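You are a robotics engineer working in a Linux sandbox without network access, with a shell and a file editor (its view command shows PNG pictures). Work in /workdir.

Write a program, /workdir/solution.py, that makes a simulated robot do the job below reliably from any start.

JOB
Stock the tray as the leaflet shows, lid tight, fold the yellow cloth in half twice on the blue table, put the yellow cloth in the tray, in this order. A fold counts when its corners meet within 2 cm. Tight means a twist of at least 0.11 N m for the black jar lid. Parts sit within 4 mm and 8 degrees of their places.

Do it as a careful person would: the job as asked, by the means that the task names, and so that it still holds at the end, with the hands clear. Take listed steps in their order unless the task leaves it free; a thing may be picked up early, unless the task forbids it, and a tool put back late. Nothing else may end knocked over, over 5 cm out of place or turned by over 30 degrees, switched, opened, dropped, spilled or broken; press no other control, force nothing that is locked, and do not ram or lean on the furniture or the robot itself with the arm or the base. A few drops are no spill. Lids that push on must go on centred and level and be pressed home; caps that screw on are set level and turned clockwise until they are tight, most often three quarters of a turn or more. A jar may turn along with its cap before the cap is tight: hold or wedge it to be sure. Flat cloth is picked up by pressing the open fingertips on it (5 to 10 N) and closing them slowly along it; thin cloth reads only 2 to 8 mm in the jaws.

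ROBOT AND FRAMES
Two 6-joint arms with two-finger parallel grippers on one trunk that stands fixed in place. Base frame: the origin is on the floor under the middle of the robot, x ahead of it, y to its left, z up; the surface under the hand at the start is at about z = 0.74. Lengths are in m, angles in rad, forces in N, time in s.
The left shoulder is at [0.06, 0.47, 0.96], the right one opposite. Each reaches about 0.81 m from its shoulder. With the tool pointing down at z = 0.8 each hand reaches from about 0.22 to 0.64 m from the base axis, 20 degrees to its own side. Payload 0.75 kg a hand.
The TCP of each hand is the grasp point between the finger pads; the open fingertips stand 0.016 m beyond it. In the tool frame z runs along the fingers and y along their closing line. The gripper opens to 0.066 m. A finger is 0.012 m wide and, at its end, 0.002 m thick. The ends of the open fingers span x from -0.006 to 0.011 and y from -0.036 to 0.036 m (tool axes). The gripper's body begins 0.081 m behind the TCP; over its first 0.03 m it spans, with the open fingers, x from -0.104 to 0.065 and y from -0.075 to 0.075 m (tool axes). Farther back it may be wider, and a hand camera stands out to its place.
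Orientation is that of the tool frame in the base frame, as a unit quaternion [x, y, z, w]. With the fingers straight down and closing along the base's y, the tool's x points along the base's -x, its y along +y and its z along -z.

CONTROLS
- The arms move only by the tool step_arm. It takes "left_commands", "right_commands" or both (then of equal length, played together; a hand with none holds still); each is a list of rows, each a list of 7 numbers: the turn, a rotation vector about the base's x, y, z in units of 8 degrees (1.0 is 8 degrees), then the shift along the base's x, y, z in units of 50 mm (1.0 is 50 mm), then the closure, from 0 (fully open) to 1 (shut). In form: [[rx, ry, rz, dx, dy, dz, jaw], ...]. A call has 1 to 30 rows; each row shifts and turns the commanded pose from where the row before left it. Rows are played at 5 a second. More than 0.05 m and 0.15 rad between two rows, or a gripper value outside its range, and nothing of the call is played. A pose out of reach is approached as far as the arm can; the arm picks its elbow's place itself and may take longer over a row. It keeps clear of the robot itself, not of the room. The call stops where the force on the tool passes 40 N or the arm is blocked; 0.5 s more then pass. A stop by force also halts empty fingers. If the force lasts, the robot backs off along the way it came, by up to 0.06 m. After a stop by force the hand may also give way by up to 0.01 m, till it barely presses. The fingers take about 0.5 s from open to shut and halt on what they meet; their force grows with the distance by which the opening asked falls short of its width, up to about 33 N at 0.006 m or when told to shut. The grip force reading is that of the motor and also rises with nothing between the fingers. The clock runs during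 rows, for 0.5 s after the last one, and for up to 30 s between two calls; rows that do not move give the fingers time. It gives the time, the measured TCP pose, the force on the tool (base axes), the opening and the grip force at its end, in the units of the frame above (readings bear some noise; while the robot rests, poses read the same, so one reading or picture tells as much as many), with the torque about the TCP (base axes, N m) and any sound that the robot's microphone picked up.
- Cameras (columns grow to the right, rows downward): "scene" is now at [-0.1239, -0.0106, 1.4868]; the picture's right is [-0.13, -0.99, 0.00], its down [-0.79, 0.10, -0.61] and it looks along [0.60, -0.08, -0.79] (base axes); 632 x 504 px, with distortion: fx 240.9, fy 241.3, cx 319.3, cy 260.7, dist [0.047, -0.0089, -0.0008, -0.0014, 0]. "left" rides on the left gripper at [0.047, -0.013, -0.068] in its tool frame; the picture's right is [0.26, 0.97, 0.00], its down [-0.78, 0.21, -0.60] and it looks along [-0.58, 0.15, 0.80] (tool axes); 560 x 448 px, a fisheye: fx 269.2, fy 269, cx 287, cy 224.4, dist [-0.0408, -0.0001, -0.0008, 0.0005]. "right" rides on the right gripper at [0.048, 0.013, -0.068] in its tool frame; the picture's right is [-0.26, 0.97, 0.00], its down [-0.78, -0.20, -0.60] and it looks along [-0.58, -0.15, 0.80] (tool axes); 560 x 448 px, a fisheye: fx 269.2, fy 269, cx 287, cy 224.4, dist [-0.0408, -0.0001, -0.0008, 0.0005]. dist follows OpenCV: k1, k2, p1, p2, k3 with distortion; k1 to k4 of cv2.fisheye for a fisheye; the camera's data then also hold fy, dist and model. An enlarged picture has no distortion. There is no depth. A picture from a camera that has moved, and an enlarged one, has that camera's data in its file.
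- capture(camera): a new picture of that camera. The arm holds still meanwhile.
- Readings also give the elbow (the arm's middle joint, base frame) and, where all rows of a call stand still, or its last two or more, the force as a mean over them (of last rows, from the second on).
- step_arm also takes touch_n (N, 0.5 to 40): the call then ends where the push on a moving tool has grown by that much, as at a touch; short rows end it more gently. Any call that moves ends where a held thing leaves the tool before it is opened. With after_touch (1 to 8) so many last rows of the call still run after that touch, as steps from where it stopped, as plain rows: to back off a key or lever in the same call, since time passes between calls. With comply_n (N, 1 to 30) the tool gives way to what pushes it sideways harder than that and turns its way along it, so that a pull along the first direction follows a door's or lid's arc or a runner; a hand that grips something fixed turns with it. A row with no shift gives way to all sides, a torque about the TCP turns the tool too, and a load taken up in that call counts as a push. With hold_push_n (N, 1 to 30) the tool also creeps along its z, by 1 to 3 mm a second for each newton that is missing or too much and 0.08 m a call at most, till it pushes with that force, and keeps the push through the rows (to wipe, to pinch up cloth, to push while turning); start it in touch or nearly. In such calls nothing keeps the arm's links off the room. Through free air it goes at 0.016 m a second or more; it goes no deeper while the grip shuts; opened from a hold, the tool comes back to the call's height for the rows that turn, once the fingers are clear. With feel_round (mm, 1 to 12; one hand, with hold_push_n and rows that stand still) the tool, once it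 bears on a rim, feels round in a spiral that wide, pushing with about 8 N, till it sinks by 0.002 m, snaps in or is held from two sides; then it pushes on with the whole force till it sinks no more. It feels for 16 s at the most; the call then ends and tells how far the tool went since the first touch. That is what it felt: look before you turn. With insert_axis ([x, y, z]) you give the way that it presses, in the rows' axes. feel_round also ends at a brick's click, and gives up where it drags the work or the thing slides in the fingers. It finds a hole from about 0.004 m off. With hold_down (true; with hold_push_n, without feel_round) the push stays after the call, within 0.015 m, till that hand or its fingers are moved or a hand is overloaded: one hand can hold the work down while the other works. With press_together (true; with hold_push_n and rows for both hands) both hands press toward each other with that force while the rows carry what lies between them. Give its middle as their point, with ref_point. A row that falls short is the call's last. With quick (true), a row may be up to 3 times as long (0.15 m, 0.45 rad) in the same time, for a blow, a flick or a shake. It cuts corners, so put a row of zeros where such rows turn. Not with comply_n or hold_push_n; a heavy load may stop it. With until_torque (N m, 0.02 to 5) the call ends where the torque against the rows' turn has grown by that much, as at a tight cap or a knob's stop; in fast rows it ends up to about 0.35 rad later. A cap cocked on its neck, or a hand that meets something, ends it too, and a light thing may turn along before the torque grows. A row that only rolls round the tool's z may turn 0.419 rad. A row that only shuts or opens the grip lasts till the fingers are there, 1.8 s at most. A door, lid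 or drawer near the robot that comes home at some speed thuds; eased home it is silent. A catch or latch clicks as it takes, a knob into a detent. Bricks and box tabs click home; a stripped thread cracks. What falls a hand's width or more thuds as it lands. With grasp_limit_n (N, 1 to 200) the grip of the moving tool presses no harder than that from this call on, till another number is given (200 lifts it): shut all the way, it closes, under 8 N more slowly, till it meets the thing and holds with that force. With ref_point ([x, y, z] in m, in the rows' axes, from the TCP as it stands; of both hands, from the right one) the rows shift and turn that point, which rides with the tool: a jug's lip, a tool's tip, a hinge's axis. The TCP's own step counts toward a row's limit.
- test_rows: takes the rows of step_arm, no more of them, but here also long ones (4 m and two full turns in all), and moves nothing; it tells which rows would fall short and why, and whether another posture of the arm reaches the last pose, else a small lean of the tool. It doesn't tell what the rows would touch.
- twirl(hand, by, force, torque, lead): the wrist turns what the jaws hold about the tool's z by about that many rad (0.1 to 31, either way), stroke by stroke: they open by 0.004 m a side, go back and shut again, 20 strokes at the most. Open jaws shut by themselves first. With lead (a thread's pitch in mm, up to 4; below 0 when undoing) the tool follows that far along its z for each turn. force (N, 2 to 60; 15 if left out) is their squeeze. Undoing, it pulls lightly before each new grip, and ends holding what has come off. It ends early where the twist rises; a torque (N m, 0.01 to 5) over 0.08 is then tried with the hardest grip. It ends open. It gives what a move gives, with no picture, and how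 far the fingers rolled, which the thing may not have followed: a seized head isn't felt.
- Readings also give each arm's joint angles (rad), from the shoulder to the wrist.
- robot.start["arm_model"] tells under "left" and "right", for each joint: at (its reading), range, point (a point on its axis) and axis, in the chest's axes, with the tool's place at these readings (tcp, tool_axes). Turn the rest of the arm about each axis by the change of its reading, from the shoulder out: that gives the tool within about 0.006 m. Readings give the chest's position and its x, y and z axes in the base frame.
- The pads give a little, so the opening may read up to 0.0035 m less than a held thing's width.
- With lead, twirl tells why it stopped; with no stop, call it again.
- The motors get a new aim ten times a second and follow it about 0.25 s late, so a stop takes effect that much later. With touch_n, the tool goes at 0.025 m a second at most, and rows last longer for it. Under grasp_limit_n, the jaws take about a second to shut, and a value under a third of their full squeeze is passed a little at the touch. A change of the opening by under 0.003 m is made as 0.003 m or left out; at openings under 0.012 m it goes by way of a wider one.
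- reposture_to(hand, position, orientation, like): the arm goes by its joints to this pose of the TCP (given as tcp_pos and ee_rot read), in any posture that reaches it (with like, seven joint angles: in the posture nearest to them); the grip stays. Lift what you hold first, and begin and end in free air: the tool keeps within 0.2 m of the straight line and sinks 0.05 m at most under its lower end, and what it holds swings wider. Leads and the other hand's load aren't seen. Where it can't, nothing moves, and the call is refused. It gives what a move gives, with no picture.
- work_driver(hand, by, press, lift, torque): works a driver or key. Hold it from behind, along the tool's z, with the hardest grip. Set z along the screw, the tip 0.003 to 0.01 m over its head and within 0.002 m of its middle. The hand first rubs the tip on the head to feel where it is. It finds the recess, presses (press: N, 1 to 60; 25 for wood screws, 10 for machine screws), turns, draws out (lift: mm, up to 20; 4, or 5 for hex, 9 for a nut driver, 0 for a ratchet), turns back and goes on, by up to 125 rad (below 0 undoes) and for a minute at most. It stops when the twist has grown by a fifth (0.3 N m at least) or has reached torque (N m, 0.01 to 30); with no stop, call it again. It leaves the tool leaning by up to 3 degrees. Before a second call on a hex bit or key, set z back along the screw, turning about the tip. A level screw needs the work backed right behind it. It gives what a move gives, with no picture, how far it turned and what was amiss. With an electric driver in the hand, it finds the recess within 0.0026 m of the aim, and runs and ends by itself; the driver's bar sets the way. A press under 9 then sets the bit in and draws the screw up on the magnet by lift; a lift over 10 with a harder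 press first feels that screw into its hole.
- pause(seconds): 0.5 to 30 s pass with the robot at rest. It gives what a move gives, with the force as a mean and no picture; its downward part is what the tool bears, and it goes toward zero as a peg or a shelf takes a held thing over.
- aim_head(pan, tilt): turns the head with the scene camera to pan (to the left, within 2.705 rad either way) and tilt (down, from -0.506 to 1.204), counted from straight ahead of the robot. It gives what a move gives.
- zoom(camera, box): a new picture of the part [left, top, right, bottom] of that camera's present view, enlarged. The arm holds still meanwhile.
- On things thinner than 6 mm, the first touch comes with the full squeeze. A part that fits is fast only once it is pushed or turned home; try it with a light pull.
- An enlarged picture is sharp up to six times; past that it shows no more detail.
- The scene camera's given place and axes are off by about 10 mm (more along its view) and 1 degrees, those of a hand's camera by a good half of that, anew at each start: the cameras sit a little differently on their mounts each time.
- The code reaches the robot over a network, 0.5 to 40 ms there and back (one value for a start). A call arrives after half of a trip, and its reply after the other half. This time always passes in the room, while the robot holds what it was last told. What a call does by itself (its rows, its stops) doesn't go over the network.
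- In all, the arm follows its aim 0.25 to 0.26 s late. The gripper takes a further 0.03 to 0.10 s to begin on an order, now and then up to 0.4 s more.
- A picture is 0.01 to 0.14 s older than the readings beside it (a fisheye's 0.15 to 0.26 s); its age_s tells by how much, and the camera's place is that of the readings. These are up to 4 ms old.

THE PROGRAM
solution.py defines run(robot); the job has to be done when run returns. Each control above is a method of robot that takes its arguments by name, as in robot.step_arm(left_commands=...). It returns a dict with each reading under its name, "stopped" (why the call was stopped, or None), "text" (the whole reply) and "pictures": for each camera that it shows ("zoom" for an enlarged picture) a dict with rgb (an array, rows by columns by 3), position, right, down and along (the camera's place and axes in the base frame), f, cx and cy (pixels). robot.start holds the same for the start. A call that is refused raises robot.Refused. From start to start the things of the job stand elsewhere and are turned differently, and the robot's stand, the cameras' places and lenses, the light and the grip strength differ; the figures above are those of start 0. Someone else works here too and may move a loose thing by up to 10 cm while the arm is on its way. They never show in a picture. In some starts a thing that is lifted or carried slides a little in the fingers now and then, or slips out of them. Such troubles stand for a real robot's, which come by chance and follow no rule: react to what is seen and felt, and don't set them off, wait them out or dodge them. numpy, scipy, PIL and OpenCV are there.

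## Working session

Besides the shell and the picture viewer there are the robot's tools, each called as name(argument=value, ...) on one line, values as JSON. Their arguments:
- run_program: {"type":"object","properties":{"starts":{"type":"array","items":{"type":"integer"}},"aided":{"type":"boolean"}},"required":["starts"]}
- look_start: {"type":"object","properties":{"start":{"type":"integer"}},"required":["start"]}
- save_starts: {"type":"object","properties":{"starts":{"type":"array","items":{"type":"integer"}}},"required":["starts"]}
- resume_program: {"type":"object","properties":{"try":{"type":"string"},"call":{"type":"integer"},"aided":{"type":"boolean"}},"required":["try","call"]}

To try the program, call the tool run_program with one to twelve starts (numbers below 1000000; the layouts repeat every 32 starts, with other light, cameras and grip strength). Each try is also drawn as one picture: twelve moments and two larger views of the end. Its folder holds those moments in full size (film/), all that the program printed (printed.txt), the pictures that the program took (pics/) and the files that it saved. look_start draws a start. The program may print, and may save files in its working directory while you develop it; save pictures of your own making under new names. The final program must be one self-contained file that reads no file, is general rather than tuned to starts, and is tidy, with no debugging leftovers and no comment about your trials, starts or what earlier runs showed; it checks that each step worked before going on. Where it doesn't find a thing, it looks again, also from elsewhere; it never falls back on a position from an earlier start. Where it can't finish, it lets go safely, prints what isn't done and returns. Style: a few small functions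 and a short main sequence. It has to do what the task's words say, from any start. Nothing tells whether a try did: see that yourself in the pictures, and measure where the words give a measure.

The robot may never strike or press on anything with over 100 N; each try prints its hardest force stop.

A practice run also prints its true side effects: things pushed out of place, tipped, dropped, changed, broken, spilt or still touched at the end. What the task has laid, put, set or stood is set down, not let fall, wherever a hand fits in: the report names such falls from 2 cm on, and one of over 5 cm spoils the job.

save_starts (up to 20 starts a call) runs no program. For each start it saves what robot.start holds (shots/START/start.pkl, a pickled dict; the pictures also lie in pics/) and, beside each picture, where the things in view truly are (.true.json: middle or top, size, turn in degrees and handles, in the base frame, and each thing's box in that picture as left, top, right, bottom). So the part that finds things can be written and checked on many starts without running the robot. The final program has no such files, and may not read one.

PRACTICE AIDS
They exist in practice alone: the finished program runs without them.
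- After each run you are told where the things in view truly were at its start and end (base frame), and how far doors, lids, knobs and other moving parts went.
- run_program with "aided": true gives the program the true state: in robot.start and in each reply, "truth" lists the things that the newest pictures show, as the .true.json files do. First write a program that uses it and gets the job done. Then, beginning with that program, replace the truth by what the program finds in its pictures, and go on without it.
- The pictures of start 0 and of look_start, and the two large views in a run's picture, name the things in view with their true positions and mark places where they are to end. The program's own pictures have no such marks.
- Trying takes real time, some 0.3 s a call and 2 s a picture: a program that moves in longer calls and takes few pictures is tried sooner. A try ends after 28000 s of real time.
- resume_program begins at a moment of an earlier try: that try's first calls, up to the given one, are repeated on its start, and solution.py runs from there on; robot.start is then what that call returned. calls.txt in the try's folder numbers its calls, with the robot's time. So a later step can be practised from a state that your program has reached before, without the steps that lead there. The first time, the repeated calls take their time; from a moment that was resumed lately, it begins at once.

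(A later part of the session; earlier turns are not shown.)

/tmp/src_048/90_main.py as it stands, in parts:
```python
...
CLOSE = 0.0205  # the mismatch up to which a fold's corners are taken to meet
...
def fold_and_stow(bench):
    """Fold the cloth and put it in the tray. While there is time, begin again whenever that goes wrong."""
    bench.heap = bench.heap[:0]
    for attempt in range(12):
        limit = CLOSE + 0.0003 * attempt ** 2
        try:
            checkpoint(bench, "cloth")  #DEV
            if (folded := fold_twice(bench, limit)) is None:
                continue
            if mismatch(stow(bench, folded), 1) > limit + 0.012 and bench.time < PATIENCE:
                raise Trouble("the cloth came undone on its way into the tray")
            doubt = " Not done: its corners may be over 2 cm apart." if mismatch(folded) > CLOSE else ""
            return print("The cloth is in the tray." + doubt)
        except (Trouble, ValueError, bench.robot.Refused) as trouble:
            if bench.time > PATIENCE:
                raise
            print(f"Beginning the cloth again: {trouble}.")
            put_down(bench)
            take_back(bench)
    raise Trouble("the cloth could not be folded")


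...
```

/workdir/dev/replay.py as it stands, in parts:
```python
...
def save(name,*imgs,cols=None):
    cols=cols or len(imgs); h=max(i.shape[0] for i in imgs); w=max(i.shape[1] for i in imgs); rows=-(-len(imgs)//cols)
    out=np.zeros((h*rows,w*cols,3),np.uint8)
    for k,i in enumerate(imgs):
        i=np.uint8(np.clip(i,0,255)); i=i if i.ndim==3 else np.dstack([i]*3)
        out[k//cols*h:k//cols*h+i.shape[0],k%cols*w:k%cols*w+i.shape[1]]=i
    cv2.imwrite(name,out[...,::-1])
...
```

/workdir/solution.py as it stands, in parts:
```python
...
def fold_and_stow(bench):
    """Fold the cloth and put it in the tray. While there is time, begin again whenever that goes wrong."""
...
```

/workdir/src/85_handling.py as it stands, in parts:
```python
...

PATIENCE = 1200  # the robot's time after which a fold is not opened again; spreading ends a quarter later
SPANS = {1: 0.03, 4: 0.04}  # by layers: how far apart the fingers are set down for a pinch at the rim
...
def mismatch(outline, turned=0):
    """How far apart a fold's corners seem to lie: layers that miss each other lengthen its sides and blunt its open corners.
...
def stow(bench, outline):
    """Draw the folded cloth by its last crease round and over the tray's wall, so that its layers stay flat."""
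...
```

View /workdir/runs/048_start325/film.png

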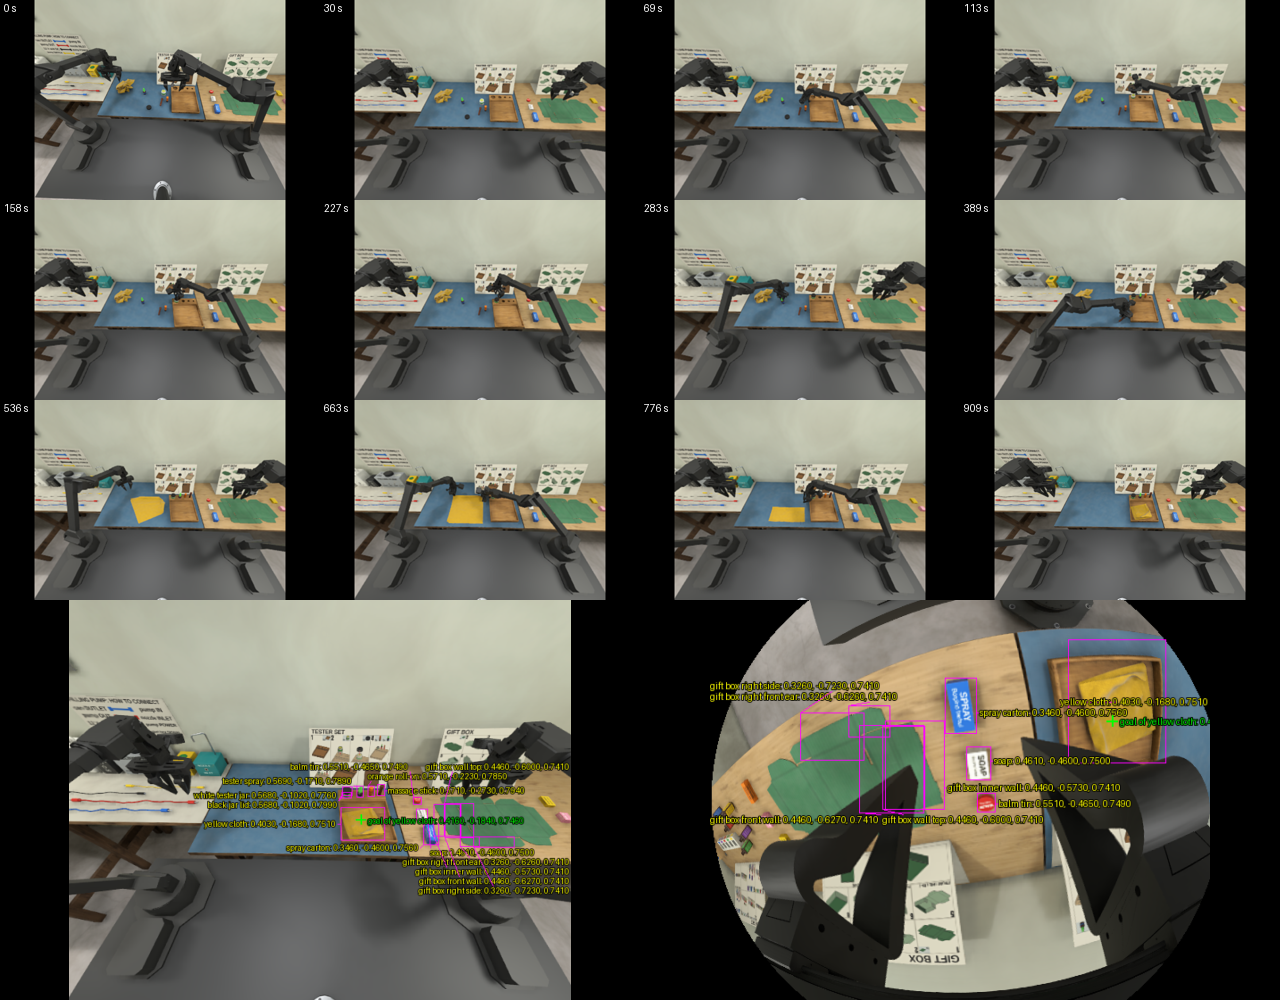

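View /workdir/runs/048_start330/film.png

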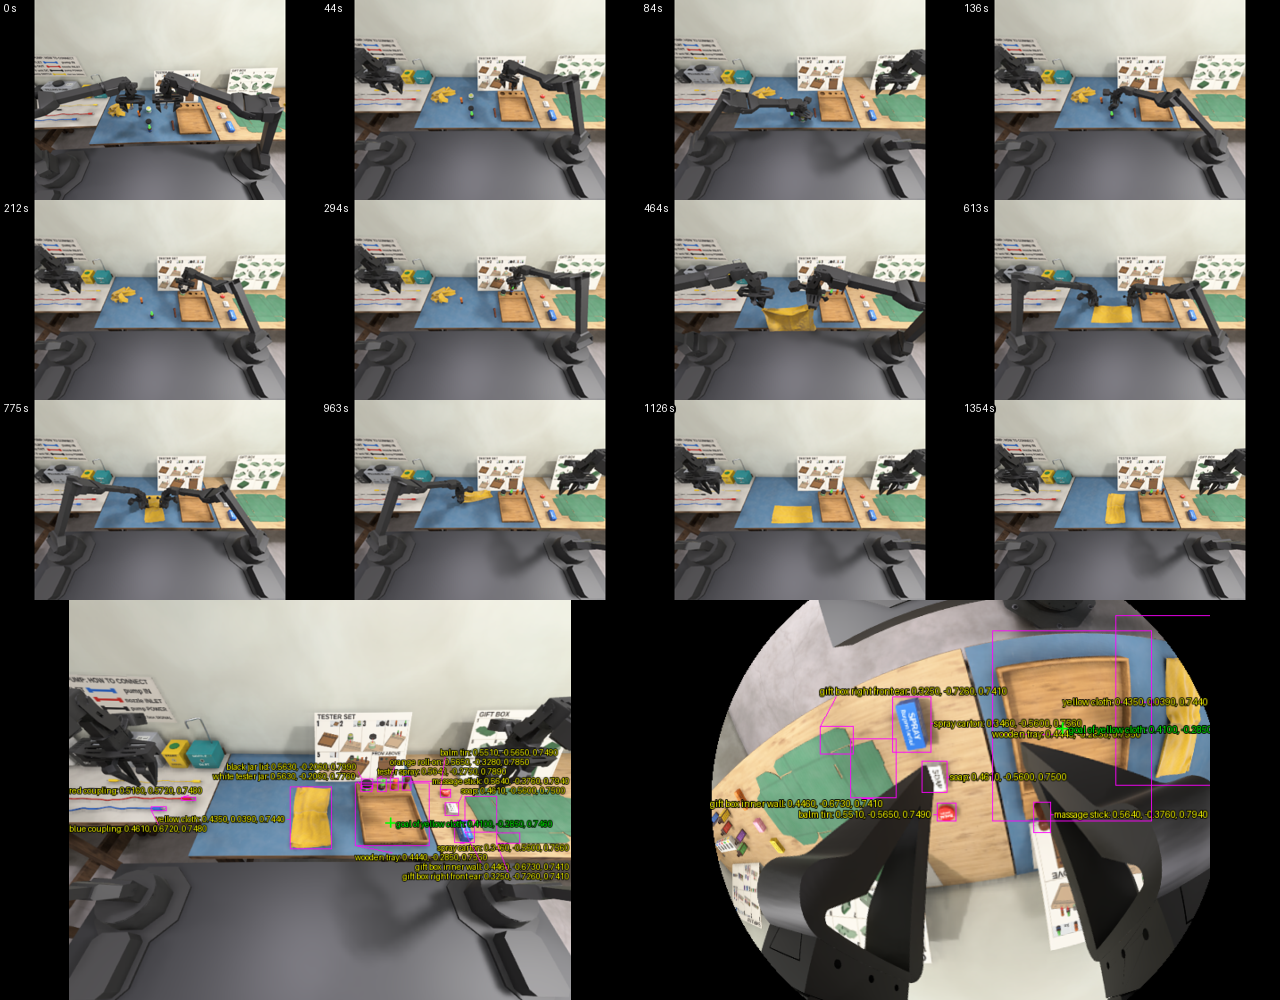

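```bash
cd /workdir; ls runs/048_start325/pics | tail -8; python3 - <<'E'
import glob, numpy as np
from PIL import Image, ImageDraw
S=[324,325,329,333,339,347,348,349,351]
W=400
im=Image.new('RGB',(W*5,int(W*0.8)*4))
for k,s in enumerate(S):
    z=sorted(glob.glob(f'runs/048_start{s}/pics/*zoom*.png'), key=lambda p:int(p.split('/')[-1].split('_')[0]))
    for r,p in enumerate(z[-2:]):
        a=Image.open(p).convert('RGB').resize((W,int(W*0.8)))
        ImageDraw.Draw(a).text((4,4),f'{s} {p.split("/")[-1]}',fill=(255,0,0))
        im.paste(a,((k%5)*W,(2*(k//5)+r)*int(W*0.8)))
im.save('/tmp/ends048.png')
E
```

```text
693_zoom.json
693_zoom.png
716_zoom.json
716_zoom.png
719_right.json
719_right.png
736_zoom.json
736_zoom.png
```

View /tmp/ends048.png

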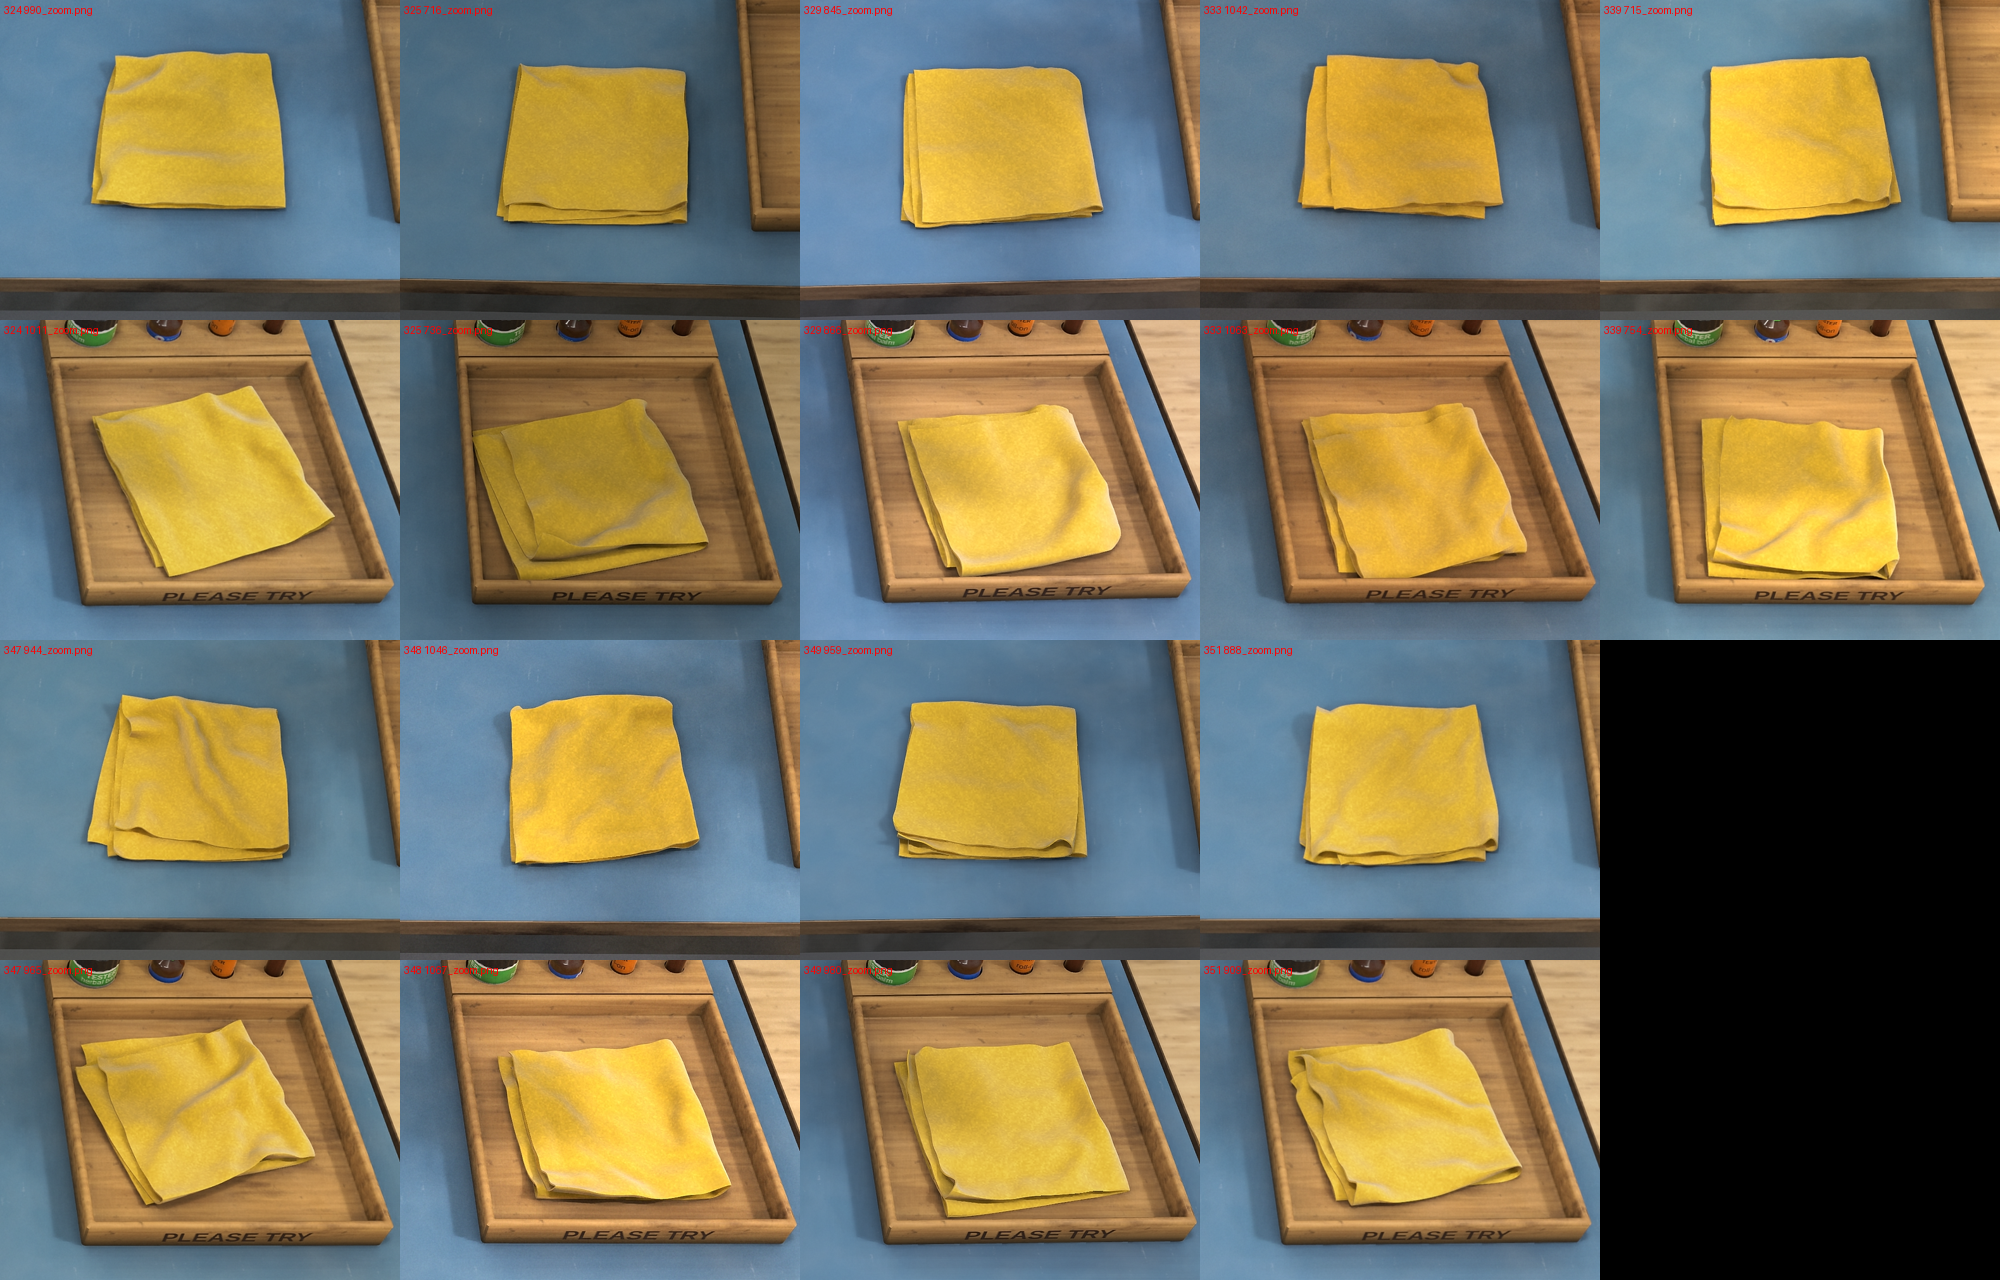

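```bash
cd /workdir; python3 - <<'E'
import re
p='src/85_handling.py'; s=open(p).read()
assert s.count('PATIENCE = 1200')==1
open(p,'w').write(s.replace('PATIENCE = 1200','PATIENCE = 3000'))
p='src/90_main.py'; s=open(p).read()
for a,b in [("CLOSE + 0.0003 * attempt ** 2","CLOSE + 0.0001 * attempt ** 2"),
 ("""            if mismatch(stow(bench, folded), 1) > limit + 0.012 and bench.time < PATIENCE:
""","""            stowed = mismatch(stow(bench, folded), 1) - 0.012  # an outline in the tray is less sure
            if stowed > limit and bench.time < PATIENCE:
"""),
 ("if mismatch(folded) > CLOSE else","if max(mismatch(folded), stowed) > CLOSE else")]:
    assert s.count(a)==1,a
    s=s.replace(a,b)
open(p,'w').write(s)
E
python3 build.py exp/none.py; timeout 300 python3 dev/smoke_u.py 043_start163 2>&1 | tail -8; python3 build.py; python3 dev/lint.py; python3 -c "import solution; print('import ok', solution.PATIENCE)"; diff /tmp/solution_048.py solution.py; grep -n -i -E "#DEV|trace\(|open\(|pickle|truth|checkpoint|start [0-9]|trial" solution.py
```

```text
   stow left rows 2 ik True stretch 0.387 limits 0.55 q4 1.51 clear 0.253 at [0.294 0.451 1.042]
   stow right rows 104 ik True stretch 0.591 limits 0.05 q4 0.41 clear -0.000 at [ 0.417 -0.339  0.756]
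      lean right 0
      lean right 0
      lean right 0
      lean right 0
   take left rows 52 ik True stretch 0.480 limits 0.17 q4 1.60 clear 0.273 at [0.304 0.449 1.057]
   take right rows 370 ik True stretch 0.575 limits 0.17 q4 0.79 clear 0.010 at [ 0.421 -0.281  0.772]
unused local contrast {'edges'}
unused local edges {'reach'}
unused local contrast {'edges', 'reach'}
1894 lines; over 132: []
['Rec']
import ok 3000
1357c1357
< PATIENCE = 1200  # the robot's time after which a fold is not opened again; spreading ends a quarter later
---
> PATIENCE = 3000  # the robot's time after which a fold is not opened again; spreading ends a quarter later
1862c1862
<         limit = CLOSE + 0.0003 * attempt ** 2
---
>         limit = CLOSE + 0.0001 * attempt ** 2
1866c1866,1867
<             if mismatch(stow(bench, folded), 1) > limit + 0.012 and bench.time < PATIENCE:
---
>             stowed = mismatch(stow(bench, folded), 1) - 0.012  # an outline in the tray is less sure
>             if stowed > limit and bench.time < PATIENCE:
1868c1869
<             doubt = " Not done: its corners may be over 2 cm apart." if mismatch(folded) > CLOSE else ""
---
>             doubt = " Not done: its corners may be over 2 cm apart." if max(mismatch(folded), stowed) > CLOSE else ""
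```

```bash
cd /workdir; python3 - <<'E'
import types, numpy as np, solution as S
class Refused(Exception): pass
def case(name, t0, folds, trays):
    b=types.SimpleNamespace(heap=np.zeros((3,3)), time=t0, robot=types.SimpleNamespace(Refused=Refused))
    folds, trays = iter(folds), iter(trays)
    def ft(bench, limit):
        bench.time+=300; m=next(folds)
        return None if m>limit and bench.time<S.PATIENCE else m
    S.fold_twice=ft; S.stow=lambda bench,f: next(trays); S.mismatch=lambda m,turned=0: m
    S.put_down=S.take_back=lambda bench: None
    print('--',name); S.fold_and_stow(b); print('   time',b.time)
case('good at once',400,[0.017],[0.02])
case('undone in the tray, then good',400,[0.017,0.018],[0.05,0.02])
case('never good',400,[0.04]*12,[0.04])
case('undone in the tray, too late',2900,[0.017],[0.05])
E
sed -n 1,14p solution.py; tail -48 solution.py
```

```text
-- good at once
The cloth is in the tray.
   time 700
-- undone in the tray, then good
Beginning the cloth again: the cloth came undone on its way into the tray.
The cloth is in the tray.
   time 1000
-- never good
The cloth is in the tray. Not done: its corners may be over 2 cm apart.
   time 3100
-- undone in the tray, too late
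The cloth is in the tray. Not done: its corners may be over 2 cm apart.
   time 3200
from collections import namedtuple
from functools import cached_property

import cv2
import numpy as np
from scipy.spatial import ConvexHull, cKDTree
from scipy.spatial.transform import Rotation

TABLE = 0.74  # height of the table top; the arms are calibrated against it
UP = np.array([0.0, 0.0, 1.0])


class Trouble(Exception):
    """A step could not be done."""
def fold_twice(bench, limit):
    """Spread the cloth and fold it twice; gives its outline, or None after opening a fold that missed by over the limit."""
    outline = spread(bench)
    for name in "first", "second":
        outline = fold(bench, outline if name == "first" else turn_strip(bench, outline))
        print(f"The corners of the {name} fold seem about {1000 * mismatch(outline):.0f} mm apart.")
        if mismatch(outline) > limit and bench.time < PATIENCE:
            return unfold(bench, outline)
    return outline


def fold_and_stow(bench):
    """Fold the cloth and put it in the tray. While there is time, begin again whenever that goes wrong."""
    bench.heap = bench.heap[:0]
    for attempt in range(12):
        limit = CLOSE + 0.0001 * attempt ** 2
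        try:
            if (folded := fold_twice(bench, limit)) is None:
                continue
            stowed = mismatch(stow(bench, folded), 1) - 0.012  # an outline in the tray is less sure
            if stowed > limit and bench.time < PATIENCE:
                raise Trouble("the cloth came undone on its way into the tray")
            doubt = " Not done: its corners may be over 2 cm apart." if max(mismatch(folded), stowed) > CLOSE else ""
            return print("The cloth is in the tray." + doubt)
        except (Trouble, ValueError, bench.robot.Refused) as trouble:
            if bench.time > PATIENCE:
                raise
            print(f"Beginning the cloth again: {trouble}.")
            put_down(bench)
            take_back(bench)
    raise Trouble("the cloth could not be folded")


def run(robot):
    bench = Bench(robot)
    jar, lid, *others = bench.parts
    steps = [("find the tray", set_up),
             ("stock the jar", stock, jar), ("set its lid on", stock, lid), ("tighten the lid", tighten, lid),
             *[("stock the " + part.name, stock, part) for part in others],
             ("fold the cloth and put it in the tray", fold_and_stow)]
    while steps:
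        _, step, *things = steps[0]
        try:
            step(bench, *things)
        except (Trouble, ValueError, robot.Refused) as trouble:
            print(f"Stopped: {trouble}. Not done: " + "; ".join(name for name, *_ in steps))
            return put_down(bench)
        steps.pop(0)
```

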